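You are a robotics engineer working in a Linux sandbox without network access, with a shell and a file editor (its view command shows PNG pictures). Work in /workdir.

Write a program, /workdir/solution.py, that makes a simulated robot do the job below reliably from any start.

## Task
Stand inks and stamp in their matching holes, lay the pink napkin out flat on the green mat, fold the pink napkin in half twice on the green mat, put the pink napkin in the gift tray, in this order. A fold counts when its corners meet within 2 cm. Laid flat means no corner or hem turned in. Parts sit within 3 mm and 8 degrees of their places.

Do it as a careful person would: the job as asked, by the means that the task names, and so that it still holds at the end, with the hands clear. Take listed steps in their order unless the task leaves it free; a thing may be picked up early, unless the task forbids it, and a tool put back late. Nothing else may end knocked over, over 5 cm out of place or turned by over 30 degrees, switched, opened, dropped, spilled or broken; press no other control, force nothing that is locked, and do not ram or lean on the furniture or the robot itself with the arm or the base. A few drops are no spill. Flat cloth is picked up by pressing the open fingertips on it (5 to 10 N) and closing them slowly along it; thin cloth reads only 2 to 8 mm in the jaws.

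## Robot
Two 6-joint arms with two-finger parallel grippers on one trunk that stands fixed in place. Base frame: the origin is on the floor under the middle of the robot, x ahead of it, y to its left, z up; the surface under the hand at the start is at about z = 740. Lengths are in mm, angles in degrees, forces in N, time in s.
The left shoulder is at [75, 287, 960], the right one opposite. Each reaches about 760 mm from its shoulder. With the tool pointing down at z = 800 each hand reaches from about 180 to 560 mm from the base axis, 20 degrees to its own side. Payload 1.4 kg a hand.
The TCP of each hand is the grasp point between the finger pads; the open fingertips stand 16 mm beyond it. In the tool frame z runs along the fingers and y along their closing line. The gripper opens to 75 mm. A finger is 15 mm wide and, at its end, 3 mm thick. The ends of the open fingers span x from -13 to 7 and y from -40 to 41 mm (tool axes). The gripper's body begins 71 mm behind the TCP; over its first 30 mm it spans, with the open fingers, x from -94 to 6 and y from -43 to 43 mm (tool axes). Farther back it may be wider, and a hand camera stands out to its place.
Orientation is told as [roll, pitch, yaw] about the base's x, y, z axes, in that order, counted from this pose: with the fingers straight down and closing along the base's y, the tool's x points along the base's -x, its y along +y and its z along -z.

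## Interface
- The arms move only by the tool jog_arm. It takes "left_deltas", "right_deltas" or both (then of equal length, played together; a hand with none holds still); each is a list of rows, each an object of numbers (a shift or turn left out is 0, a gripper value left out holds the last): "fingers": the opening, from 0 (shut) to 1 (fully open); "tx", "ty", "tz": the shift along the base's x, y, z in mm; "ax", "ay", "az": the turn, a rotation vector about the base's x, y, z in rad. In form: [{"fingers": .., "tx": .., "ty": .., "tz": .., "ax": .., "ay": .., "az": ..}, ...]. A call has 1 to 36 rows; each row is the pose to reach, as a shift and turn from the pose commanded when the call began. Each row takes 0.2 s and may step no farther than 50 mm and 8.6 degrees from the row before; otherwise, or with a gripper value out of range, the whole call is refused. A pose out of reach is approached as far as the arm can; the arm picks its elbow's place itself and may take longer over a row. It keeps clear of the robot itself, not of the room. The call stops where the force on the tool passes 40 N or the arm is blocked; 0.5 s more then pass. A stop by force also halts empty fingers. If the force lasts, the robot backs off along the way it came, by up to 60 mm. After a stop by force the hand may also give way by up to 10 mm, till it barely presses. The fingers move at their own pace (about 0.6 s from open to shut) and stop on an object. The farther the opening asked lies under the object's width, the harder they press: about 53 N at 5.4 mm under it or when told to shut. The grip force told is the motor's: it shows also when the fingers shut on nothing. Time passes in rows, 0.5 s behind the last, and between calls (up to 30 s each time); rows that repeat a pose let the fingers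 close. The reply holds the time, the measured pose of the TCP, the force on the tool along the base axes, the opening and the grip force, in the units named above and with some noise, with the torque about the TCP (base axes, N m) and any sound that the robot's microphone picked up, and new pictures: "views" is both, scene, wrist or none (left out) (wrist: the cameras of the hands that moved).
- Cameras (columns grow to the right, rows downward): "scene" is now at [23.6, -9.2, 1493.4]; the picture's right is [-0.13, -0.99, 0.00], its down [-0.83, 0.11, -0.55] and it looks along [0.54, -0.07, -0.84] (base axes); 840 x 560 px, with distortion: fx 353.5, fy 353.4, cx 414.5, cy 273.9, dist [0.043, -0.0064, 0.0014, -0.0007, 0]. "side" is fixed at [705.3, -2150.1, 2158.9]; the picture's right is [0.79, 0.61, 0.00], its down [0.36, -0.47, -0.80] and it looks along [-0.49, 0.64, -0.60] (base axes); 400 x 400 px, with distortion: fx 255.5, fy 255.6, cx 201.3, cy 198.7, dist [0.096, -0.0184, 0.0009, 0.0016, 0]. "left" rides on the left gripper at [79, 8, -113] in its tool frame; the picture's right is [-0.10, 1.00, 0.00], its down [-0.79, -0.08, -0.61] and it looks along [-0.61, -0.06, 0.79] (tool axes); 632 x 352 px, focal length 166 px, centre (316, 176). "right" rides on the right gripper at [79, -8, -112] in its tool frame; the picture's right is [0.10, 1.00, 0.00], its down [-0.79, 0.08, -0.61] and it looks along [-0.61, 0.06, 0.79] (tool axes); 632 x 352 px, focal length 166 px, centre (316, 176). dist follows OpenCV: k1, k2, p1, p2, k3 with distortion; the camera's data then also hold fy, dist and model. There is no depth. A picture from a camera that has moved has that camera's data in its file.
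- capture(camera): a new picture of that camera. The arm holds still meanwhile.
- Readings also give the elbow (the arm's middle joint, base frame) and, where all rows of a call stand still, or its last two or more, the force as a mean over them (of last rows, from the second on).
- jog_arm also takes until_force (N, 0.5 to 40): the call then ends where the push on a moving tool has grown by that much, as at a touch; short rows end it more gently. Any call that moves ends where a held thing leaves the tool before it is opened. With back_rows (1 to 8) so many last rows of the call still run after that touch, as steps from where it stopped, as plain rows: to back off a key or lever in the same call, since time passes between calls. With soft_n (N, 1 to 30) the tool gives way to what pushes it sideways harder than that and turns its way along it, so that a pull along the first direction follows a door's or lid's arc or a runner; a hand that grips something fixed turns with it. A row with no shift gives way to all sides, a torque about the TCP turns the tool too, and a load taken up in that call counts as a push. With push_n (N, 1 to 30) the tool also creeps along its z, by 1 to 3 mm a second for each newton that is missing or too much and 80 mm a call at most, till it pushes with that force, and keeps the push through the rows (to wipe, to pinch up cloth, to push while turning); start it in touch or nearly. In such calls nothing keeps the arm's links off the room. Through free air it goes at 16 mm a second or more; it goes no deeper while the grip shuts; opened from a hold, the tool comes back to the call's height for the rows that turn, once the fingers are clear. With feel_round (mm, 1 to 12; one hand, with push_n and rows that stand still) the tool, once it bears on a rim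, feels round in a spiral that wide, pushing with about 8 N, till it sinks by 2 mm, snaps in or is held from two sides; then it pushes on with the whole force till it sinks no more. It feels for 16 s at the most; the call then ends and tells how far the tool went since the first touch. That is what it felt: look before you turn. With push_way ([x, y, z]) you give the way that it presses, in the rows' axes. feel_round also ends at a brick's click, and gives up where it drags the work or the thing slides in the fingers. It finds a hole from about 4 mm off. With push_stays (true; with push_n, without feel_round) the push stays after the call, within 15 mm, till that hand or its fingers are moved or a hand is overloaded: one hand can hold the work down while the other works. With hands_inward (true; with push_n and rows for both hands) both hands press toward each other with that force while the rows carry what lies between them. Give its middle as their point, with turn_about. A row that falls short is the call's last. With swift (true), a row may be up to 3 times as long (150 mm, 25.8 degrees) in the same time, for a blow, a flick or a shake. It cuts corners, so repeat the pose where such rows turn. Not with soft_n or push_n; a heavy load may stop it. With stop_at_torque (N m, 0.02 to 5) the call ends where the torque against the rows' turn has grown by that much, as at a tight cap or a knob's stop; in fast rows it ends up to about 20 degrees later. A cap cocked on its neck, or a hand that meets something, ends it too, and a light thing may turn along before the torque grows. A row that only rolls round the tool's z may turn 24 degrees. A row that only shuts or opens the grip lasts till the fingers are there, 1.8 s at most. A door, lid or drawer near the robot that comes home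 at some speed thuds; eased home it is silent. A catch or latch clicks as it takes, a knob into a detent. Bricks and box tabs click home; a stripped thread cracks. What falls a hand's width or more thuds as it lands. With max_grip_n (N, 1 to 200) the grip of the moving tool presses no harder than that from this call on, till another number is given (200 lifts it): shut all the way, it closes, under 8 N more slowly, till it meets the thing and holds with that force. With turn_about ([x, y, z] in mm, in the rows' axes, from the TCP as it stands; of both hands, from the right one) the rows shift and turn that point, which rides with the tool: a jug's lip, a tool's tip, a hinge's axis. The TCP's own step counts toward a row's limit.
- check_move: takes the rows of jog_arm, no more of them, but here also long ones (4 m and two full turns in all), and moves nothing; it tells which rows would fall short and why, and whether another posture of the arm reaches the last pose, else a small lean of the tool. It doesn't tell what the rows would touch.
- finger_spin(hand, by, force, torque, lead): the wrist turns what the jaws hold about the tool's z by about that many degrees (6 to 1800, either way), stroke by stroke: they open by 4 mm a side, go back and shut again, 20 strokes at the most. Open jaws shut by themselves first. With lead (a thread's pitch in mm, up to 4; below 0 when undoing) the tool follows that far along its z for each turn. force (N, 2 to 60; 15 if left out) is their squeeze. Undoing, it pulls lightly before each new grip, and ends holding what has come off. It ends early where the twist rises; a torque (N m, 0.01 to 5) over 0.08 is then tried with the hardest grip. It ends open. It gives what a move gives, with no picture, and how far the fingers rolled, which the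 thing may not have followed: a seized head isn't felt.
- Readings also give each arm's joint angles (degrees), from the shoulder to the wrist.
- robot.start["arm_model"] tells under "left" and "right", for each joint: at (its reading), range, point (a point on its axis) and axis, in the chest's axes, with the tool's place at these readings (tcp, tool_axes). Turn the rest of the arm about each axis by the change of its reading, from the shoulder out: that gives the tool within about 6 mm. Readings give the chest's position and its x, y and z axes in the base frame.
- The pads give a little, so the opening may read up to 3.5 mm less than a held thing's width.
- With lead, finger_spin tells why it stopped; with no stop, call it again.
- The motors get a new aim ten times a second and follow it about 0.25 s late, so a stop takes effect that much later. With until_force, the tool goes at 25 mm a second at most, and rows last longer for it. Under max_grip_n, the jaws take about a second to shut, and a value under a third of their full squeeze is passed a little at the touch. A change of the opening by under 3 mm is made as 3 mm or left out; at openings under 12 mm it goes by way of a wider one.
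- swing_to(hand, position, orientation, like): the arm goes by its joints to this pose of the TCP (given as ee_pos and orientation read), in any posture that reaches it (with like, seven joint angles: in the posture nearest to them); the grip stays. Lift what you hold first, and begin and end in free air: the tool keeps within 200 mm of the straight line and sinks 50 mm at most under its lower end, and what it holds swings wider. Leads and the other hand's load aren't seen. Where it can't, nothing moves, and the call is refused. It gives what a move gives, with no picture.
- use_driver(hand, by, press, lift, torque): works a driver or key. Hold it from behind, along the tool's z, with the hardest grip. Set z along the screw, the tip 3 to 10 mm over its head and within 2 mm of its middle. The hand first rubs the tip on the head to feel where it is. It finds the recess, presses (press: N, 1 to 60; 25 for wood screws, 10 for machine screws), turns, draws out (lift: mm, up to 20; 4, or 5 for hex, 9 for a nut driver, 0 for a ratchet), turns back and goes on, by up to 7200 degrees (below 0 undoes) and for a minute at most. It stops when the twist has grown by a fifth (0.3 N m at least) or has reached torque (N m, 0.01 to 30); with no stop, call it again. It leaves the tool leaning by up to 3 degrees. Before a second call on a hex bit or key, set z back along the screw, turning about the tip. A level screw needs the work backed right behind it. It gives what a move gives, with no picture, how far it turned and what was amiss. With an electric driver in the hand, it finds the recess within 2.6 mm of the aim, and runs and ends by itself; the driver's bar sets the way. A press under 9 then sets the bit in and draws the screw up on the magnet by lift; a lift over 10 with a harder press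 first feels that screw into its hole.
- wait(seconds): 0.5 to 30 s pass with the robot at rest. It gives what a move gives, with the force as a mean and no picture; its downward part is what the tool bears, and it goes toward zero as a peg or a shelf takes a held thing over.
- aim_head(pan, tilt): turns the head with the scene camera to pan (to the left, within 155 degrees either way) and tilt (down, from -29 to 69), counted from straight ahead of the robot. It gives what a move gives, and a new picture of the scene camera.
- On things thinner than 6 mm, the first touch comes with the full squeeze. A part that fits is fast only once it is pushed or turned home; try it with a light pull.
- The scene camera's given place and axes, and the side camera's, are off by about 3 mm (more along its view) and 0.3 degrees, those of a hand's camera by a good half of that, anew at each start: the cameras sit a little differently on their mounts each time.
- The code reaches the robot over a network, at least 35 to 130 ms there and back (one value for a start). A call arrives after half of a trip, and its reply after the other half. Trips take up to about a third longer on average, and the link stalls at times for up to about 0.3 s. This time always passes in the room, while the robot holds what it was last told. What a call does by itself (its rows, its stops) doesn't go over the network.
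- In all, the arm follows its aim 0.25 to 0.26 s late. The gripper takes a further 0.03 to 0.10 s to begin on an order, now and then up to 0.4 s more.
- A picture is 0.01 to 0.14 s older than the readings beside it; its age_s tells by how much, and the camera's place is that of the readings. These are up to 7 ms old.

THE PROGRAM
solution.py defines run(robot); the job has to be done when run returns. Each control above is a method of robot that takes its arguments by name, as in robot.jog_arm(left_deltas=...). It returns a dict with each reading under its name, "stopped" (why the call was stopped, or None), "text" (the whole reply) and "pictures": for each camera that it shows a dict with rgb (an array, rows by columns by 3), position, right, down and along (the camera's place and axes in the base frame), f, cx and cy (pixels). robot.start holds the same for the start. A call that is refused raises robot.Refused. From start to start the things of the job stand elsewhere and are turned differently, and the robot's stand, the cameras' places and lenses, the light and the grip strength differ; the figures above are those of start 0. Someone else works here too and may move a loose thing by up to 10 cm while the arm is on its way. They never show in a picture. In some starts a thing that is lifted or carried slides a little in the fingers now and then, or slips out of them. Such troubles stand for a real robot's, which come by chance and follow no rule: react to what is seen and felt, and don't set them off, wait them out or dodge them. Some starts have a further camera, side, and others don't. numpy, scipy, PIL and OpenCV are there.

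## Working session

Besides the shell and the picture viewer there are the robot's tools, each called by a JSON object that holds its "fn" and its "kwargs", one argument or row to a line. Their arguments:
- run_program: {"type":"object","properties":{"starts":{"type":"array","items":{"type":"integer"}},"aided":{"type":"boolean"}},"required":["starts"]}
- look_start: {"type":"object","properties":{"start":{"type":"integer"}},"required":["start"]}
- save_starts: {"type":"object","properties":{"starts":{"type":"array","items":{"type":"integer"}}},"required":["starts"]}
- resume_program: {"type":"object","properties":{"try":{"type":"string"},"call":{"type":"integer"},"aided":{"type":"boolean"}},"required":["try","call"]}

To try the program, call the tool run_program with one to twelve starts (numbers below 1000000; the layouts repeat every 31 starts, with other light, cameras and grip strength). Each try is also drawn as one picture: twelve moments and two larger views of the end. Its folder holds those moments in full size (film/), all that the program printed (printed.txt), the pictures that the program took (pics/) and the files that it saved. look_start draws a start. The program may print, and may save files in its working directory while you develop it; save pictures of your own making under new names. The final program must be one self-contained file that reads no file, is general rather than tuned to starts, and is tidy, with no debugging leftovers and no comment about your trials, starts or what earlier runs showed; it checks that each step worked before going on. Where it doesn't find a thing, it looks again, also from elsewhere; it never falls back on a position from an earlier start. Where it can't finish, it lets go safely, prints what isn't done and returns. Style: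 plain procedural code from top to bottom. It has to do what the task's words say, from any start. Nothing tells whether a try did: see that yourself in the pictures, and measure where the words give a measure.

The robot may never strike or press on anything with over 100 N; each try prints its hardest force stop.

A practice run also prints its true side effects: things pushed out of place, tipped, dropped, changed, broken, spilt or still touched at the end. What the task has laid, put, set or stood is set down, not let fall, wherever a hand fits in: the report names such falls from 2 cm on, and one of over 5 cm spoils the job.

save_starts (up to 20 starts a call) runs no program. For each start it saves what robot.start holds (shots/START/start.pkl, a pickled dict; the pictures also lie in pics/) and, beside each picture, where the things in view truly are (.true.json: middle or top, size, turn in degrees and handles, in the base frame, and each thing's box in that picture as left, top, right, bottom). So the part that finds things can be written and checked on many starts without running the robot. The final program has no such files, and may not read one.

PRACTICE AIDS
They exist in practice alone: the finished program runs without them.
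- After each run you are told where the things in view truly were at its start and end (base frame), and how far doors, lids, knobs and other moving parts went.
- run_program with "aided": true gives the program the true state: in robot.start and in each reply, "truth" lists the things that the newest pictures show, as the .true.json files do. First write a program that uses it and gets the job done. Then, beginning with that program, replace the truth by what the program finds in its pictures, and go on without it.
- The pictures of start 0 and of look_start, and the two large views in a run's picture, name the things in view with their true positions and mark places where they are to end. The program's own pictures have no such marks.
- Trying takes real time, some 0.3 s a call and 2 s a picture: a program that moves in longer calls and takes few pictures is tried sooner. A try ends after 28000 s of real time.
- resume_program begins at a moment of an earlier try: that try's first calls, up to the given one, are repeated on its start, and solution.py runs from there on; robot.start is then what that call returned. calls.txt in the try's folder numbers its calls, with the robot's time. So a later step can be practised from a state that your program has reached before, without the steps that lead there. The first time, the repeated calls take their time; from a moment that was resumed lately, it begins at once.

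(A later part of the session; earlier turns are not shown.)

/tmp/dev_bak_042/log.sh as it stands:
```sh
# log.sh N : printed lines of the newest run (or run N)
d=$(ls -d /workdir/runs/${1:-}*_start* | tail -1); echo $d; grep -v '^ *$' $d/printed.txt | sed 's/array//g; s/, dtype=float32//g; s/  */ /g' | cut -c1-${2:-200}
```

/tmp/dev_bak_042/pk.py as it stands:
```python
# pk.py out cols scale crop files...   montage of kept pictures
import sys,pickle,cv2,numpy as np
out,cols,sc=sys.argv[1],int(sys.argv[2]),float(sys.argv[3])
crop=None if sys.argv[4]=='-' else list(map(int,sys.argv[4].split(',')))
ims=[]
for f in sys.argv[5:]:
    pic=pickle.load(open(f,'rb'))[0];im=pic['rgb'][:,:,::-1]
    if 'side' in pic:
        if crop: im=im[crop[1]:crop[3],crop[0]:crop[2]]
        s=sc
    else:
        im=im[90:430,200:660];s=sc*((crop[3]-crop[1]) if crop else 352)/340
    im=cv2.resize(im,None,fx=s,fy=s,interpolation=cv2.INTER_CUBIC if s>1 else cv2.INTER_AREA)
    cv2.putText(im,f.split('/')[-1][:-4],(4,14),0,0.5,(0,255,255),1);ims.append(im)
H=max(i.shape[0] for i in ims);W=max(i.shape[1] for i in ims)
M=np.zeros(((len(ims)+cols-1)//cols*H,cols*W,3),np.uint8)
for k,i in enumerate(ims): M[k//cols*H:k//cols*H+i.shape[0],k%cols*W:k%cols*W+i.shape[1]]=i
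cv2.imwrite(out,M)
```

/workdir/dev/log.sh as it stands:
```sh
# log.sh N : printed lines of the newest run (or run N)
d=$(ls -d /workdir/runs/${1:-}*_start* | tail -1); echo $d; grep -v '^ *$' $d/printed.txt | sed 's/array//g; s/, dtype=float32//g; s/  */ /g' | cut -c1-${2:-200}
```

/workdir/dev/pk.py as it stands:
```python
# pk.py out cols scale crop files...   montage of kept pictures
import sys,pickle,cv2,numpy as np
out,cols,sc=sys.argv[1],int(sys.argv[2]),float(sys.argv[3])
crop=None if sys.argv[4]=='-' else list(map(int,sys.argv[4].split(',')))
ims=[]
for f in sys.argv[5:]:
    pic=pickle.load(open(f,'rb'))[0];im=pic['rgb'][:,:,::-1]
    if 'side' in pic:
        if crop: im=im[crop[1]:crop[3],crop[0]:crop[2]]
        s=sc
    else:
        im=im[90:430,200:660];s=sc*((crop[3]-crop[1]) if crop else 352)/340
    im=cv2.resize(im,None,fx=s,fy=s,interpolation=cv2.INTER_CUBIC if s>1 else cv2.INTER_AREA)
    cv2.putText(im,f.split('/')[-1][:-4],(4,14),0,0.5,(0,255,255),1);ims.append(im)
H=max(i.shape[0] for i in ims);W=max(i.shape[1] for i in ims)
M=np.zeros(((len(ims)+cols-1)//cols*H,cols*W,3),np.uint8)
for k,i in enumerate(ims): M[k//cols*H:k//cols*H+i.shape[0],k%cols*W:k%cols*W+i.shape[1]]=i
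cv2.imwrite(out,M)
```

```bash
cd /workdir; sh dev/log.sh "" 260; python3 dev/pk.py /tmp/a.png 3 2 190,0,460,220 $(ls -d runs/*_start* | tail -1)/p*.pkl
```

```text
/workdir/runs/065_start2
 settle [([ 3.6, -1.7, 1.4, 0.2])] -> [([-0.9, 0.2, -2.4, -0.3])]
 settle [([-0.9, 0.2, -2.4, -0.3])] -> [([-0.8, 0. , -2.2, -0.2])]
 settle [([-0.8, 0. , -2.2, -0.2])] -> [([-1.4, 0.3, -1.9, -0. ])]
[427 684s r11] pressed [-0.4 0.2]
[428 686s r15] seeded [[-12, -4, 5, 11], [-7, -3, -4, -8]] [1, 1, 2, 8] [25.5, 10.8]
[430 689s r21] left seed [[-12, -4, 5, 11], [-7, -3, -4, -8]] [1, 1, 2, 8] [25.5, 30.4]
 settle [([ 1.7, 1.1, 0.7, -0.1])] -> [([-1. , 0.3, -2.8, 0.1])]
 settle [([-1. , 0.3, -2.8, 0.1])] -> [([-2.7, 2.1, -2.2, 0.5])]
 settle [([-2.7, 2.1, -2.2, 0.5])] -> [([-2. , 0.5, -2.1, 0.1])]
[441 710s r56] pinch [('left', ([358.1, -71.4, -0.9, 3. ]))] [([ 1.8, -3.8, 11.8])] [([0.9, 0.3])] [1.8]
[441 710s r56] pinched [[-18, -6, 5, 15], [5, 8, 18, 14]] [1, 1, 2, 8] [1.8, 30.4]
[442 712s r61] pulled [[-35, -22, 22, 34], [16, 18, 23, 23]] [1, 1, 2, 9] [1.8, 30.4]
 settle [([-3. , 2.6, -0.3, 0.6])] -> [([-2.9, 1.3, -1.4, -0.2])]
 settle [([-2.9, 1.3, -1.4, -0.2])] -> [([ 0.8, -0.9, 1.8, -0.4])]
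[445 716s r74] rolled [[-37, -24, 25, 37], [26, 29, 27, 27]] [1, 1, 2, 8] [1.8, 30.4]
 settle [([2.3, 0.5, 0.8, 0.2])] -> [([ 0.1, -0.8, -0.9, -0.1])]
[450 722s r87] down [[-37, -24, 25, 37], [26, 29, 27, 27]] [1, 1, 2, 8] [1.8, 56.3]
[451 725s r95] taken [[-44, -29, 27, 40], [23, 27, 27, 26]] [1, 1, 2, 8] [1.8, 2.6]
 settle [([-12.8, -15.7, -16.2, -1. ]), ([-2.4, 2.9, -6.5, 0.1])] -> [([-6.9, -9.8, -4.3, -0.2]), ([ 0.4, 5.3, -0.4, 0.1])]
[455 738s r141] hanging [[295.0, 293.0, 242.0, 232.0], [-76.0, -77.0, -106.0, -95.0]] [56. 38. 35. 47.] [1.8, 2.9]
[461 750s r173] fold2 open 0.26 top 764.0 [[450, -157, 744], [462, -163, 743], [464, -162, 743], [437, -150, 743]] 
[461 750s r173] JUDGE fold2 [13 29 2 14 14 28] rect [158 168] area 158 sides [165 158 158 152] [[92, 105, 107, 77], [-107, -109, -107, -105]] [2 1 1 1]
[461 750s r173] checkpoint twice
```

View /tmp/a.png

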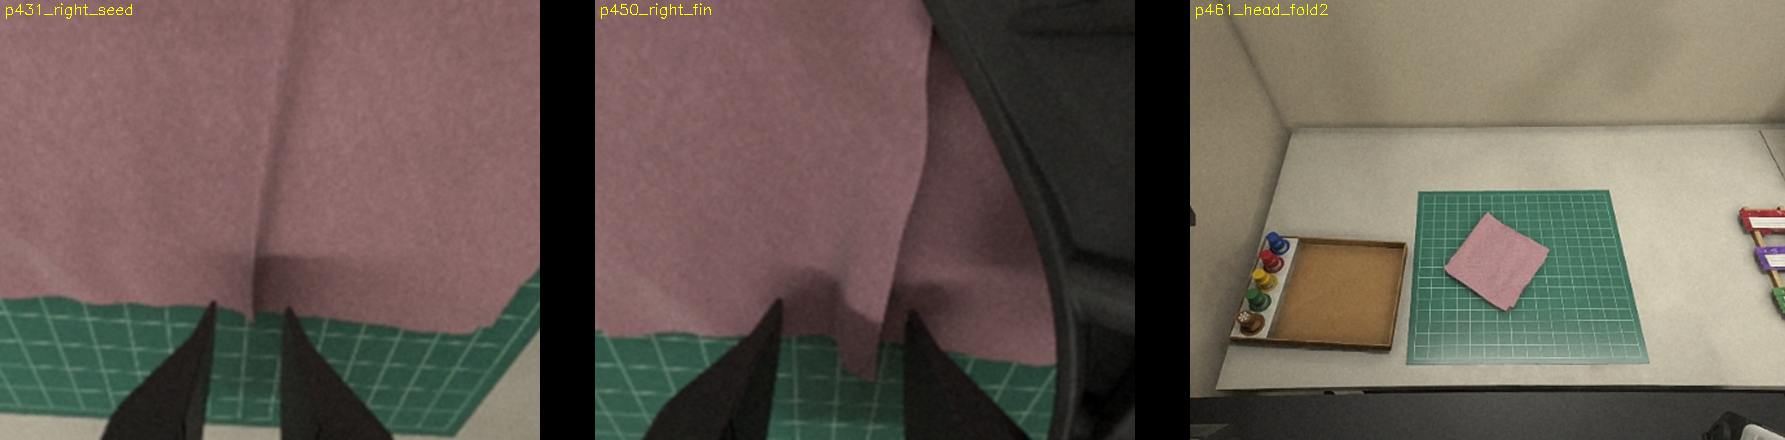

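```bash
cd /workdir; wc -l dev/*.py; cat dev/p1_base.py
```

```text
    13 dev/an1.py
    34 dev/an2.py
    35 dev/an2b.py
    23 dev/an3.py
    14 dev/an4.py
    14 dev/build.py
    39 dev/exp1.py
    10 dev/exp10.py
    40 dev/exp11.py
    18 dev/exp12.py
    10 dev/exp13.py
    25 dev/exp14.py
    36 dev/exp15.py
     7 dev/exp16.py
    13 dev/exp17.py
    18 dev/exp18.py
    10 dev/exp19.py
    32 dev/exp2.py
    18 dev/exp20.py
    24 dev/exp21.py
    20 dev/exp22.py
    16 dev/exp23.py
    14 dev/exp24.py
    13 dev/exp25.py
    15 dev/exp26.py
    18 dev/exp27.py
    20 dev/exp28.py
     9 dev/exp29.py
    18 dev/exp3.py
    31 dev/exp30.py
     9 dev/exp31.py
    34 dev/exp32.py
    31 dev/exp33.py
     9 dev/exp34.py
     9 dev/exp35.py
    18 dev/exp36.py
    51 dev/exp37.py
    23 dev/exp38.py
    36 dev/exp39.py
    18 dev/exp4.py
    41 dev/exp40.py
    40 dev/exp41.py
    12 dev/exp42.py
    40 dev/exp43.py
    43 dev/exp44.py
    30 dev/exp5.py
    36 dev/exp6.py
    23 dev/exp7.py
     8 dev/exp8.py
     7 dev/exp9.py
    13 dev/explib.py
    18 dev/explib_old.py
    54 dev/harness.py
    36 dev/kin.py
    26 dev/kin0.py
    33 dev/lib.py
    93 dev/matfit.py
    36 dev/mock.py
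    70 dev/old_p5.py
   128 dev/old_p5b.py
   220 dev/old_p6.py
   192 dev/old_p6b.py
   589 dev/p1_base.py
   167 dev/p2_see.py
   379 dev/p3_parts.py
   486 dev/p4_cloth.py
   132 dev/p5_fold.py
   195 dev/p6_tray.py
    49 dev/p7_main.py
    18 dev/pk.py
    22 dev/plan.py
    14 dev/rect.py
     3 dev/st.py
    17 dev/t1.py
    13 dev/t10.py
    23 dev/t11.py
    22 dev/t12.py
    16 dev/t13.py
    17 dev/t14.py
     9 dev/t15.py
    12 dev/t16.py
    19 dev/t17.py
    16 dev/t18.py
    19 dev/t19.py
    13 dev/t2.py
    11 dev/t20.py
    15 dev/t21.py
    12 dev/t3.py
    25 dev/t4.py
    30 dev/t5.py
     9 dev/t6.py
    14 dev/t7.py
    23 dev/t8.py
    27 dev/t9.py
     4 dev/tv.py
  4464 total
"""Stands the inks and the stamp in the gift tray, lays the napkin flat, folds it twice and puts it in the tray.

Lengths are in mm and angles in radians unless a name or a comment says degrees.  A pose is (position, rotation
matrix).  S is the dict that holds the robot, its last reply and all that has been measured so far.
"""
import itertools

import cv2
import numpy as np
from scipy.ndimage import gaussian_filter1d, map_coordinates, maximum_filter1d
from scipy.optimize import least_squares
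from scipy.spatial.transform import Rotation

# ---------------------------------------------------------------- the arms

SIDES = {'left': 1, 'right': -1}
DOWN = np.diag([-1.0, 1.0, -1.0])
UP = np.array([0.0, 0.0, 1.0])
JOINT_POINTS = np.array([[60, 0, 919], [80, 0, 960], [80, 0, 1224], [325, 0, 1284], [325, 0, 1210], [325, 0, 1210.0]])
JOINT_AXES = np.array([[0, 0, 1], [0, 1, 0], [0, 1, 0], [0, 1, 0], [1, 0, 0], [0, 0, 1.0]])
HOME_TCP = np.array([281, 0, 1043.7])
JOINT_LOW = np.radians([-140, -80, -68, -172, -80, -112])
JOINT_HIGH = np.radians([140, 110, 80, -5, 80, 112])
BACKLASH = np.radians([0.17, 0.05, 0.02, 0.02, 0.12, 0.07])
STIFFNESS = np.array([80, 80, 80, 10, 10, 10.0])
JOINT_LAG = np.array([0, 0, 0, 0.45, 0.45, 0.45])
TIP = 16.0


def rot(vector):
    return cv2.Rodrigues(np.asarray(vector, float))[0]


def rotvec(R):
    return Rotation.from_matrix(R).as_rotvec()


def unit(v):
    return np.asarray(v, float) / (np.linalg.norm(v, axis=-1, keepdims=True) + 1e-12)


def heading(v):
    return np.degrees(np.arctan2(v[1], v[0]))


def toward(degrees):
    return np.array([np.cos(np.radians(degrees)), np.sin(np.radians(degrees))])


def wrap(degrees, period=360):
    return (degrees + period / 2) % period - period / 2


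def at(xy, z):
    return np.array([xy[0], xy[1], z], float)


def grid(*ranges):
    return np.array(list(itertools.product(*ranges)), float)


def tool(yaw=0.0, lean=0.0, roll=0.0):
    """Fingers down, the hand facing yaw, the fingers leaning ahead by lean and to the left by roll (degrees)."""
    yaw, lean, roll = np.radians([yaw, lean, roll])
    return rot([0, 0, yaw]) @ rot([roll, 0, 0]) @ rot([0, -lean, 0]) @ DOWN


def arm_base(side):
    return np.array([60.0, 300.0 * SIDES[side]])


def forward(side, q):
    R, t = np.eye(3), np.array([0.0, 300.0 * SIDES[side], 0.0])
    for point, axis, angle in zip(JOINT_POINTS, JOINT_AXES, q):
        turn = rot(axis * angle)
        t, R = R @ (point - turn @ point) + t, R @ turn
    return R @ HOME_TCP + t, R @ DOWN


def inverse(side, p, R):
    """Joint angles for a pose; the arm is taken as stretched where the pose is too far."""
    wrist = p + R @ [-44, 0, -166.3] - at(arm_base(side), 960)
    pan = np.arctan2(wrist[1], wrist[0])
    M = rot([0, 0, -pan]) @ R @ DOWN
    pitch, tilt, spin = np.arctan2(M[0, 2], M[2, 2]), -np.arcsin(np.clip(M[1, 2], -1, 1)), np.arctan2(M[1, 0], M[1, 1])
    r, z = np.hypot(wrist[0], wrist[1]) - 20 + 74 * np.sin(pitch), wrist[2] + 74 * np.cos(pitch)
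    upper, fore, span = 264.0, np.hypot(245, 60), np.hypot(r, z)
    shoulder = np.arctan2(r, z) - np.arccos(np.clip((upper ** 2 + span ** 2 - fore ** 2) / (2 * upper * span), -1, 1))
    slope = np.arctan2(r - upper * np.sin(shoulder), z - upper * np.cos(shoulder)) - np.arctan2(245, 60)
    return np.array([pan, shoulder, slope - shoulder, pitch - slope, tilt, spin])


def read_pose(reply, side):
    R = Rotation.from_euler('xyz', reply[side + '_orientation'], degrees=True).as_matrix() @ DOWN
    return np.array(reply[side + '_ee_pos'], float), R


def true_pose(side, model, q):
    """Where the tool is at these joint readings; model holds joint offsets (degrees), base shift, camera errors."""
    p, R = forward(side, q + np.radians(model[:6]))
    return p + model[6:9], R


def joints_for(S, side, p, R):
    model = S['model'][side]
    return inverse(side, p - model[6:9], R) - np.radians(model[:6])


def margin(S, side, p, R):
    """Degrees that the joints have left to their limits at a pose; below 0 it is out of reach."""
    q = joints_for(S, side, p, R)
    return np.degrees(min((q - JOINT_LOW).min(), (JOINT_HIGH - q).min()))


def joints_read(S, side):
    return inverse(side, *read_pose(S['reply'], side))


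def joints_now(S, side):
    q = joints_read(S, side)
    return q - BACKLASH * np.tanh((S['command'][side] - q) / 0.003)


def hand(S, side):
    return true_pose(side, S['model'][side], joints_now(S, side))


def friction(q):
    """By how much each joint's command has to lead it before it moves."""
    reach = 264 * np.sin(q[1]) + 130
    return np.radians([0.25, 0.35 + 0.0042 * max(reach, 60), 1.0, 0.7, 0.85, 0.75])


# ---------------------------------------------------------------- moving

class Trouble(Exception):
    """The job cannot be carried on."""


def send(S, plans, fingers=None, **options):
    """Plays rows of commanded joint angles, one list for each side, and keeps track of the command."""
    count = len(next(iter(plans.values())))
    for first in range(0, count, 36):
        rows = {}
        for side, plan in plans.items():
            p0, R0 = forward(side, S['command'][side])
            rows[side + '_deltas'] = []
            for k in range(first, min(first + 36, count)):
                p, R = forward(side, plan[k])
                row = dict(zip(('tx', 'ty', 'tz', 'ax', 'ay', 'az'), map(float, np.r_[p - p0, rotvec(R @ R0.T)])))
                if fingers and side in fingers:
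                    openings = np.atleast_1d(fingers[side])
                    row['fingers'] = float(np.clip(openings[min(k, len(openings) - 1)] / 75, 0, 1))
                rows[side + '_deltas'].append(row)
        if first + 36 < count:
            S['reply'] = S['robot'].jog_arm(**rows, **dict(options, views='none'))
        else:
            S['reply'] = S['robot'].jog_arm(**rows, **dict({'views': 'none'}, **options))
        for side, plan in plans.items():
            S['command'][side] = plan[min(first + 36, count) - 1]
        if S['reply']['stopped']:
            print('stopped:', S['reply']['stopped'])
            for side in plans:
                S['command'][side] = joints_read(S, side)
                S['aim'][side] = hand(S, side)
            return False
        if 'out of reach' in S['reply']['text']:
            for side in plans:
                start_afresh(S, side)
            return False
    return True


def start_afresh(S, side):
    """Makes the command known again, after the robot has changed it by itself, by swinging to where the hand is."""
    reply = S['reply']
    S['command'][side] = joints_read(S, side)
    try:
        S['reply'] = S['robot'].swing_to(hand=side, position=list(reply[side + '_ee_pos']), like=list(reply[side + '_joint angles']),
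                                         orientation=list(reply[side + '_orientation']))
    except S['robot'].Refused as refusal:
        print('refused:', refusal)
    S['aim'][side] = hand(S, side)


def between(a, b, share):
    return a[0] + (b[0] - a[0]) * share, rot(rotvec(b[1] @ a[1].T) * share) @ a[1]


def move(S, paths, step=38.0, turn=6.5, hold=0, fingers=None, **options):
    """Leads the hands through lists of true poses, with the joints' friction allowed for.  False if stopped."""
    paths = {side: [S['aim'][side]] + (path if isinstance(path, list) else [path]) for side, path in paths.items()}
    poses = {side: [] for side in paths}
    for k in range(len(next(iter(paths.values()))) - 1):
        need = max(max(np.linalg.norm(path[k + 1][0] - path[k][0]) / step,
                       np.degrees(np.linalg.norm(rotvec(path[k + 1][1] @ path[k][1].T))) / turn) for path in paths.values())
        count = max(1, int(np.ceil(need - 1e-6)))
        for side, path in paths.items():
            poses[side] += [between(path[k], path[k + 1], (i + 1) / count) for i in range(count)]
    plans = {}
    for side, path in paths.items():
        last = joints_read(S, side)
        lead = S['command'][side] - last
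        plans[side] = []
        angles = [np.clip(joints_for(S, side, *pose), JOINT_LOW, JOINT_HIGH) for pose in poses[side]]
        for q, after in zip(angles, angles[1:] + angles[-1:]):
            limit = friction(q)
            lead = np.clip(lead + np.clip(5 * (q - last), -0.7 * limit, 0.7 * limit), -limit, limit)
            plans[side].append(q + lead + JOINT_LAG * (after - q))
            last = q
        plans[side] += plans[side][-1:] * hold
        S['aim'][side] = path[-1]
    return send(S, in_small_steps(S, plans), fingers, **options)


def in_small_steps(S, plans):
    """Splits any row that is longer than the robot accepts."""
    def too_long(side, rows):
        poses = [forward(side, q) for q in rows]
        return any(np.linalg.norm(p1 - p0) > 48.5 or np.degrees(np.linalg.norm(rotvec(R1 @ R0.T))) > 8.3
                   for (p0, R0), (p1, R1) in zip(poses, poses[1:]))

    result = {side: [S['command'][side]] for side in plans}
    for k in range(len(next(iter(plans.values())))):
        count = 2
        while any(too_long(side, np.linspace(result[side][-1], plan[k], count)) for side, plan in plans.items()):
            count += 1
        for side, plan in plans.items():
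            result[side] += list(np.linspace(result[side][-1], plan[k], count)[1:])
    return {side: rows[1:] for side, rows in result.items()}


def miss(S, side):
    """How far the fingertips are from where they are meant to be."""
    (p, R), (p_aim, R_aim) = hand(S, side), S['aim'][side]
    return p + TIP * R[:, 2] - p_aim - TIP * R_aim[:, 2]


def settle(S, sides, within=1.5, tries=4):
    """Works off what friction has left between the hands and their aims, the slant of the closing line included."""
    for _ in range(tries):
        plans = {}
        for side in sides:
            slant = np.degrees(hand(S, side)[1][2, 1] - S['aim'][side][1][2, 1])
            if max(np.linalg.norm(miss(S, side)), 4 * abs(slant)) > within:
                goal, q = joints_for(S, side, *S['aim'][side]), joints_read(S, side)
                error = goal - joints_now(S, side)
                way, lead = np.sign(error), S['command'][side] - q
                wanted = q + error + way * np.clip(way * lead, 0.65 * friction(q), friction(q) + np.radians(1.5))
                plans[side] = [np.where(np.abs(error) > np.radians(0.08), wanted, S['command'][side])] * 2
        if not plans or not send(S, in_small_steps(S, plans)):
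            break


def tips_at(point, R):
    """The pose that puts the fingertips at a point."""
    return np.asarray(point, float) - TIP * R[:, 2], R


def reaching(S, side, point, yaw=None, lean=10, spare=10, roll=0):
    """Yaw and lean, as near to the wished ones as reach allows, for the fingertips at a point; None if too far."""
    bearing = heading(point[:2] - arm_base(side))
    yaw = bearing if yaw is None else bearing + wrap(yaw - bearing)
    options = [(extra + 45 * share * abs(yaw - bearing) / 30, yaw + share * (bearing - yaw), lean + extra)
               for share in np.linspace(0, 1, 6) for extra in range(0, 90 - int(lean), 3)]
    for _, turned, leaned in sorted(options):
        if margin(S, side, *tips_at(point, tool(turned, leaned, roll))) > spare:
            return turned, leaned
    return None


def grip(S, openings, rows=3, **options):
    """Moves the fingers to these openings (mm) with the arms at rest."""
    return send(S, {side: [S['command'][side]] * rows for side in openings}, openings, **options)


def width(S, side):
    return S['reply'][side + '_width']


def parked(side):
    return np.array([270.0, 300.0 if side == 'left' else -400.0, 1130.0]), tool(0 if side == 'left' else -25, 35)


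def park(S, sides=tuple(SIDES), **options):
    return move(S, {side: parked(side) for side in sides}, step=44, **options)


# ---------------------------------------------------------------- cameras

def camera_axes(pic):
    u, _, v = np.linalg.svd(np.array([pic['right'], pic['down'], pic['along']], float).T)
    return u @ v


def placed(pic, p, R):
    return dict(pic, position=np.asarray(p, float), right=R[:, 0], down=R[:, 1], along=R[:, 2])


def nudged(pic, x):
    return placed(pic, pic['position'] + x[:3], rot(np.radians(x[3:6])) @ camera_axes(pic))


def project(pic, points):
    c = (np.asarray(points, float) - pic['position']) @ np.array([pic['right'], pic['down'], pic['along']], float).T
    depth = np.maximum(c[..., 2], 1e-3)
    x, y = c[..., 0] / depth, c[..., 1] / depth
    if 'dist' in pic:
        k1, k2, p1, p2, k3 = pic['dist']
        r2 = np.minimum(x * x + y * y, 3.0)
        k = 1 + r2 * (k1 + r2 * (k2 + r2 * k3))
        x, y = x * k + 2 * p1 * x * y + p2 * (r2 + 2 * x * x), y * k + p1 * (r2 + 2 * y * y) + 2 * p2 * x * y
    return np.stack([x * pic['f'] + pic['cx'], y * pic.get('fy', pic['f']) + pic['cy']], -1)


def rays(pic, pixels):
    K = np.array([[pic['f'], 0, pic['cx']], [0, pic.get('fy', pic['f']), pic['cy']], [0, 0, 1]])
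    flat = np.asarray(pixels, float).reshape(-1, 1, 2)
    flat = cv2.undistortPoints(flat, K, np.array(pic.get('dist', np.zeros(5)), float)).reshape(-1, 2)
    return np.c_[flat, np.ones(len(flat))] @ camera_axes(pic).T


def on_plane(pic, pixels, z):
    d = rays(pic, pixels)
    return pic['position'] + d * ((z - pic['position'][2]) / np.minimum(d[:, 2], -1e-3))[:, None]


def in_picture(pic, pixels, border=2):
    height, breadth = pic['rgb'].shape[:2]
    return ((pixels >= border) & (pixels <= [breadth - 1 - border, height - 1 - border])).all(-1)


def sample(image, pixels):
    """The image's values at any array of pixel positions."""
    flat = np.asarray(pixels, float).reshape(-1, 2)
    layers = image[..., None] if image.ndim == 2 else image
    values = np.stack([map_coordinates(layers[..., c], flat.T[::-1], output=np.float32, order=1, mode='nearest')
                       for c in range(layers.shape[2])], -1)
    return values.reshape(np.shape(pixels)[:-1] + image.shape[2:])


def mounted(pic, mount, side, model, q):
    """A hand camera's picture with the place that the arm's model gives it."""
    p, R = true_pose(side, model, q)
    return placed(pic, p + R @ (mount[0] + model[9:12]), R @ rot(np.radians(model[12:15])) @ mount[1])


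def hand_picture(S, side):
    """A new picture of a hand's camera, placed where that camera truly is."""
    S['reply'] = S['robot'].jog_arm(**{side + '_deltas': [{}]}, views='wrist')
    pic = S['reply']['pictures'][side]
    p, R = read_pose(S['reply'], side)
    S['mount'][side] = R.T @ (np.array(pic['position'], float) - p), R.T @ camera_axes(pic)
    return dict(mounted(pic, S['mount'][side], side, S['model'][side], joints_now(S, side)), side=side,
                white=S['white'].get(side))


def head_picture(S):
    pic = S['robot'].capture(camera='scene')['pictures']['scene']
    return nudged(dict(pic, position=np.array(pic['position'], float), white=S['white'].get('head')), S['head error'])


# ---------------------------------------------------------------- the mat, and calibrating on its grid

TABLE_Z = 740.0
MAT_Z = 742.0
MAT_SIZE = np.array([380.0, 420.0])
GRID_SHARE = 0.9434


def to_frame(frame, points):
    """Points in a flat frame (x, y, turn)."""
    c, s = np.cos(frame[2]), np.sin(frame[2])
    return (np.asarray(points, float)[..., :2] - frame[:2]) @ np.array([[c, -s], [s, c]])


def from_frame(frame, points, z):
    c, s = np.cos(frame[2]), np.sin(frame[2])
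    xy = np.asarray(points, float) @ np.array([[c, s], [-s, c]]) + frame[:2]
    return np.concatenate([xy, np.broadcast_to(z, xy.shape[:-1])[..., None]], -1)


def smooth(pic, sigma=1.0):
    return cv2.GaussianBlur(pic['rgb'].astype(np.float32), (0, 0), sigma)


def square(size):
    return np.ones((size, size), np.uint8)


def mat_mask(pic):
    red, green, blue = np.moveaxis(smooth(pic), -1, 0)
    mask = (((green - red) / (green + red + 20) > 0.09) & (green > 0.95 * blue)).astype(np.uint8)
    mask = cv2.morphologyEx(cv2.morphologyEx(mask, cv2.MORPH_CLOSE, square(5)), cv2.MORPH_OPEN, square(5))
    count, labels, stats, _ = cv2.connectedComponentsWithStats(mask)
    if count < 2:
        return mask
    return np.isin(labels, 1 + np.flatnonzero(stats[1:, 4] > 0.1 * stats[1:, 4].max())).astype(np.uint8)


def mat_rim(pic, mask):
    """Pixels where the mat borders on the bare table."""
    outlines = cv2.findContours(mask, cv2.RETR_EXTERNAL, cv2.CHAIN_APPROX_NONE)[0]
    if not outlines:
        return np.zeros((0, 2))
    rim = np.vstack([outline[:, 0] for outline in outlines]).astype(float)
    rim = rim[in_picture(pic, rim, 5)][::2]
    soft = cv2.GaussianBlur(mask.astype(np.float32), (0, 0), 2)
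    inward = sample(np.dstack([cv2.Sobel(soft, -1, 1, 0), cv2.Sobel(soft, -1, 0, 1)]), rim)
    inward /= np.linalg.norm(inward, axis=1)[:, None] + 1e-6
    image = smooth(pic)
    greenness = (image[..., 1] - image[..., 0]) / (image[..., 1] + image[..., 0] + 20)
    sharp = sample(greenness, rim + 2.5 * inward) - sample(greenness, rim - 2.5 * inward) > 0.12
    red, green, blue = sample(image, rim - 4 * inward).T
    bare = (green > 0.95 * np.median(image[..., 1][mask > 0])) & (red + blue < 2.14 * green) & (blue > 0.64 * red)
    return rim[sharp & bare]


def off_rim(mat, points):
    return (np.abs(to_frame(mat, points)) - MAT_SIZE / 2).max(-1)


def softened(errors, scale):
    return np.sign(errors) * scale * np.sqrt(np.log1p((errors / scale) ** 2))


def grid_marks(pic, mat, mask, reach):
    """Points of the mat's grid lines, the pixels where those lines show, and the lines' normals in the picture."""
    lines = np.linspace(-0.5, 0.5, 17) * GRID_SHARE
    middles = (lines[1:] + lines[:-1]) / 2
    a, b = [v.ravel() for v in np.meshgrid(lines, np.r_[middles - 0.01, middles + 0.01])]
    marks, across = np.r_[np.c_[a, b], np.c_[b, a]] * MAT_SIZE, np.repeat(np.eye(2), len(a), 0)
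    offsets = np.arange(-11, 11.01, 0.5)
    scans = project(pic, from_frame(mat, marks[:, None] + across[:, None] * offsets[:, None], MAT_Z))
    along = project(pic, from_frame(mat, marks + across[:, ::-1], MAT_Z)) - scans[:, 22]
    normals = along[:, ::-1] * [-1, 1] / (np.linalg.norm(along, axis=1)[:, None] + 1e-9)
    usable = in_picture(pic, scans).all(1) & (np.abs(((scans[:, 24] - scans[:, 22]) * normals).sum(1)) > 0.25)
    marks, scans, normals = marks[usable], scans[usable], normals[usable]
    light = smooth(pic, 0.7)[..., :2].sum(2)
    profiles = map_coordinates(light - cv2.GaussianBlur(light, (0, 0), 1.8), [scans[..., 1], scans[..., 0]], order=3)
    n, i = np.arange(len(marks)), np.argmax(np.where(np.abs(offsets) <= reach, profiles, -99), 1).clip(1, 43)
    before, peak, after = profiles[n, i - 1], profiles[n, i], profiles[n, i + 1]
    shift = np.clip(0.5 * (before - after) / np.minimum(before - 2 * peak + after, -1e-6), -1, 1)
    found = scans[n, i] + shift[:, None] * (scans[n, i + 1] - scans[n, i - 1]) / 2
    good = (peak > 2.5) & (peak >= before) & (peak >= after) & (sample(cv2.erode(mask, square(5)), found) > 0.5)
    return marks[good], found[good], normals[good]


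def find_mat(pic):
    """The mat's frame and the head camera's small error, or None."""
    mask = mat_mask(pic)
    rim_pixels = mat_rim(pic, mask)
    if len(rim_pixels) < 60:
        return None
    rim = on_plane(pic, rim_pixels, MAT_Z)
    inside = on_plane(pic, np.argwhere(mask)[::7, ::-1], MAT_Z)[:, :2].astype(np.float32)
    middle, _, turn = cv2.minAreaRect(inside)
    best = None
    for quarter in (0, 90):
        mat = np.r_[middle, np.radians(wrap(turn + quarter, 180))]
        for scale in (10, 2):
            mat = least_squares(lambda m: softened(off_rim(m, rim), scale), mat, x_scale=[1, 1, 0.01]).x
        x = np.r_[np.zeros(6), mat]
        for reach, scale in ((10, 2), (6, 0.6), (3, 0.3)):
            marks, found, normals = grid_marks(nudged(pic, x), x[6:], mask, reach)
            fit = least_squares(lambda v: np.r_[softened(((project(nudged(pic, v), from_frame(v[6:], marks, MAT_Z))
                                                           - found) * normals).sum(1), scale),
                                                v[:6] / [3, 3, 4, 0.3, 0.3, 0.3] * 0.4], x, x_scale='jac')
            x = fit.x
        score = np.sum(np.abs(fit.fun[:-6]) < 0.35)
        on_rim = np.mean(np.abs(off_rim(x[6:], on_plane(nudged(pic, x), rim_pixels, MAT_Z))) < 8)
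        if score > max(150, 0.7 * len(marks)) and on_rim > 0.75 and (best is None or score > best[0]):
            best = score, x[6:], x[:6]
    return best and best[1:]


def place_by_mat(pic, mat, rough):
    """The picture with its camera placed by the mat's grid, or None.  rough: the rim is matched first."""
    mask = mat_mask(pic)
    rim = mat_rim(pic, mask)
    if rough:
        rim = rim[np.abs(off_rim(mat, on_plane(pic, rim, MAT_Z))) < 80] if len(rim) else rim
        if len(rim) < 40:
            return None
        weight = 250 / np.linalg.norm(on_plane(pic, rim, MAT_Z) - pic['position'], axis=1)
        x = np.zeros(6)
        for scale in (20, 6, 2):
            x = least_squares(lambda v: np.r_[0.3 * softened(off_rim(mat, on_plane(nudged(pic, v), rim, MAT_Z)) * weight,
                                                             scale), v / [4, 4, 4, 2.5, 2.5, 2.5]], x).x
        pic = nudged(pic, x)
    for reach, scale in ((10, 2), (8, 1), (5, 0.4), (3, 0.3))[0 if rough else 2:]:
        marks, found, normals = grid_marks(pic, mat, mask, reach)
        if len(marks) < 150:
            return None
        points = from_frame(mat, marks, MAT_Z)
        fit = least_squares(lambda v: np.r_[((project(nudged(pic, v), points) - found) * normals).sum(1), v * 0.03],
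                            np.zeros(6), loss='cauchy', f_scale=scale)
        pic = nudged(pic, fit.x)
    if np.mean(np.abs(fit.fun[:-6]) < 0.5) < 0.85:
        return None
    if rough and np.mean(np.abs(off_rim(mat, on_plane(pic, rim, MAT_Z))) > 12) > 0.15:
        return None
    return pic


def table_white(pic, mat):
    """The colour in which this camera shows the white table round the mat."""
    points = from_frame(mat, grid(np.arange(-220, 300, 15), np.arange(-400, 400, 15)), TABLE_Z)
    pixels = project(pic, points[off_rim(mat, points) > 15])
    colours = sample(smooth(pic), pixels[in_picture(pic, pixels)])
    colours = colours[(colours.min(1) > 0.62 * colours.max(1)) & (colours.max(1) < 252)]
    if len(colours) < 10:
        return np.full(3, 200, np.float32)
    return np.median(colours[colours[:, 1] > 0.7 * np.percentile(colours[:, 1], 80)], 0)


def learn_from(S, side, pic, rough=False):
    """Improves the arm's model by a hand picture that shows the mat.  False if the grid was not found."""
    seen = place_by_mat(pic, S['mat'], rough)
    if seen is None:
        return False
    S['sightings'][side].append((joints_now(S, side), seen['position'], camera_axes(seen)))
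    mount = S['mount'][side]

    def errors(model):
        parts = [model / np.r_[0.6, 1, 1.2, 3, 3, 3, 12, 12, 8, 1.5, 1.5, 2.5, 0.25, 0.25, 0.25] * 0.6]
        for q, position, axes in S['sightings'][side][-24:]:
            guess = mounted({}, mount, side, model, q)
            turn = rotvec(camera_axes(guess) @ axes.T)
            shift = guess['position'] - position + np.cross(turn, -axes @ mount[1].T @ mount[0])
            parts.append(softened(np.r_[shift, 5 * np.degrees(turn)], 8 if rough else 2))
        return np.concatenate(parts)

    goal = joints_for(S, side, *S['aim'][side])
    S['model'][side] = least_squares(errors, S['model'][side]).x
    S['aim'][side] = true_pose(side, S['model'][side], goal)
    return True


def calibrate(S, side):
    """Shows the mat to a hand's camera from several sides and fits the arm's model to it."""
    sign, whites = SIDES[side], []
    views = [(20, 70, 930, 0, 5, 0), (110, 0, 900, 45, 28, 0), (30, -60, 880, -15, 15, 0), (-40, 40, 850, -55, 0, 8),
             (-60, 130, 840, 20, 0, -10), (120, 130, 850, -30, 30, 0), (0, 0, 960, 0, 10, 0), (50, 100, 900, 30, 15, 0)]
    for count, (ahead, aside, z, turn, lean, roll) in enumerate(views):
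        if count >= 6 and len(S['sightings'][side]) >= 5:
            break
        p = np.array([S['mat'][0] + ahead, np.clip(S['mat'][1] + sign * aside, -150, 150), z])
        p[1] = sign * max(sign * p[1], -70)
        bearing = heading(p[:2] - arm_base(side))
        for extra in range(0, 40, 4):
            R = tool(bearing, lean + extra, sign * roll) @ rot([0, 0, np.radians(sign * turn + bearing / 2)])
            if margin(S, side, p, R) > 8:
                break
            p[:2] -= 8 * toward(bearing)
        move(S, {side: (p, R)}, step=44, hold=1, fingers={side: 75})
        pic = hand_picture(S, side)
        learn_from(S, side, pic, rough=True)
        whites.append(table_white(pic, S['mat']))
    S['white'][side] = np.median(whites, 0)
    if len(S['sightings'][side]) < 3:
        raise Trouble(f'the {side} hand camera does not find the grid of the mat')


def begin(robot):
    S = {'robot': robot, 'reply': robot.start, 'head error': np.zeros(6), 'mount': {}, 'white': {}, 'dice': np.random.default_rng(0),
         'model': {side: np.zeros(15) for side in SIDES}, 'sightings': {side: [] for side in SIDES}}
    S['command'] = {side: joints_read(S, side) for side in SIDES}
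    S['aim'] = {side: hand(S, side) for side in SIDES}
    return S


def get_ready(S):
    """Clears the head's view, finds the mat and calibrates both arms on it."""
    park(S)
    for pan, tilt in ((0, 58), (0, 52), (10, 60), (-10, 60)):
        S['reply'] = S['robot'].aim_head(pan=pan, tilt=tilt)
        pic = S['reply']['pictures']['scene']
        found = find_mat(dict(pic, position=np.array(pic['position'], float)))
        if found:
            break
    else:
        raise Trouble('the green mat is not in view')
    S['mat'], S['head error'] = found
    S['white']['head'] = table_white(pic, S['mat'])
    for side in SIDES:
        calibrate(S, side)
        park(S, [side])
```

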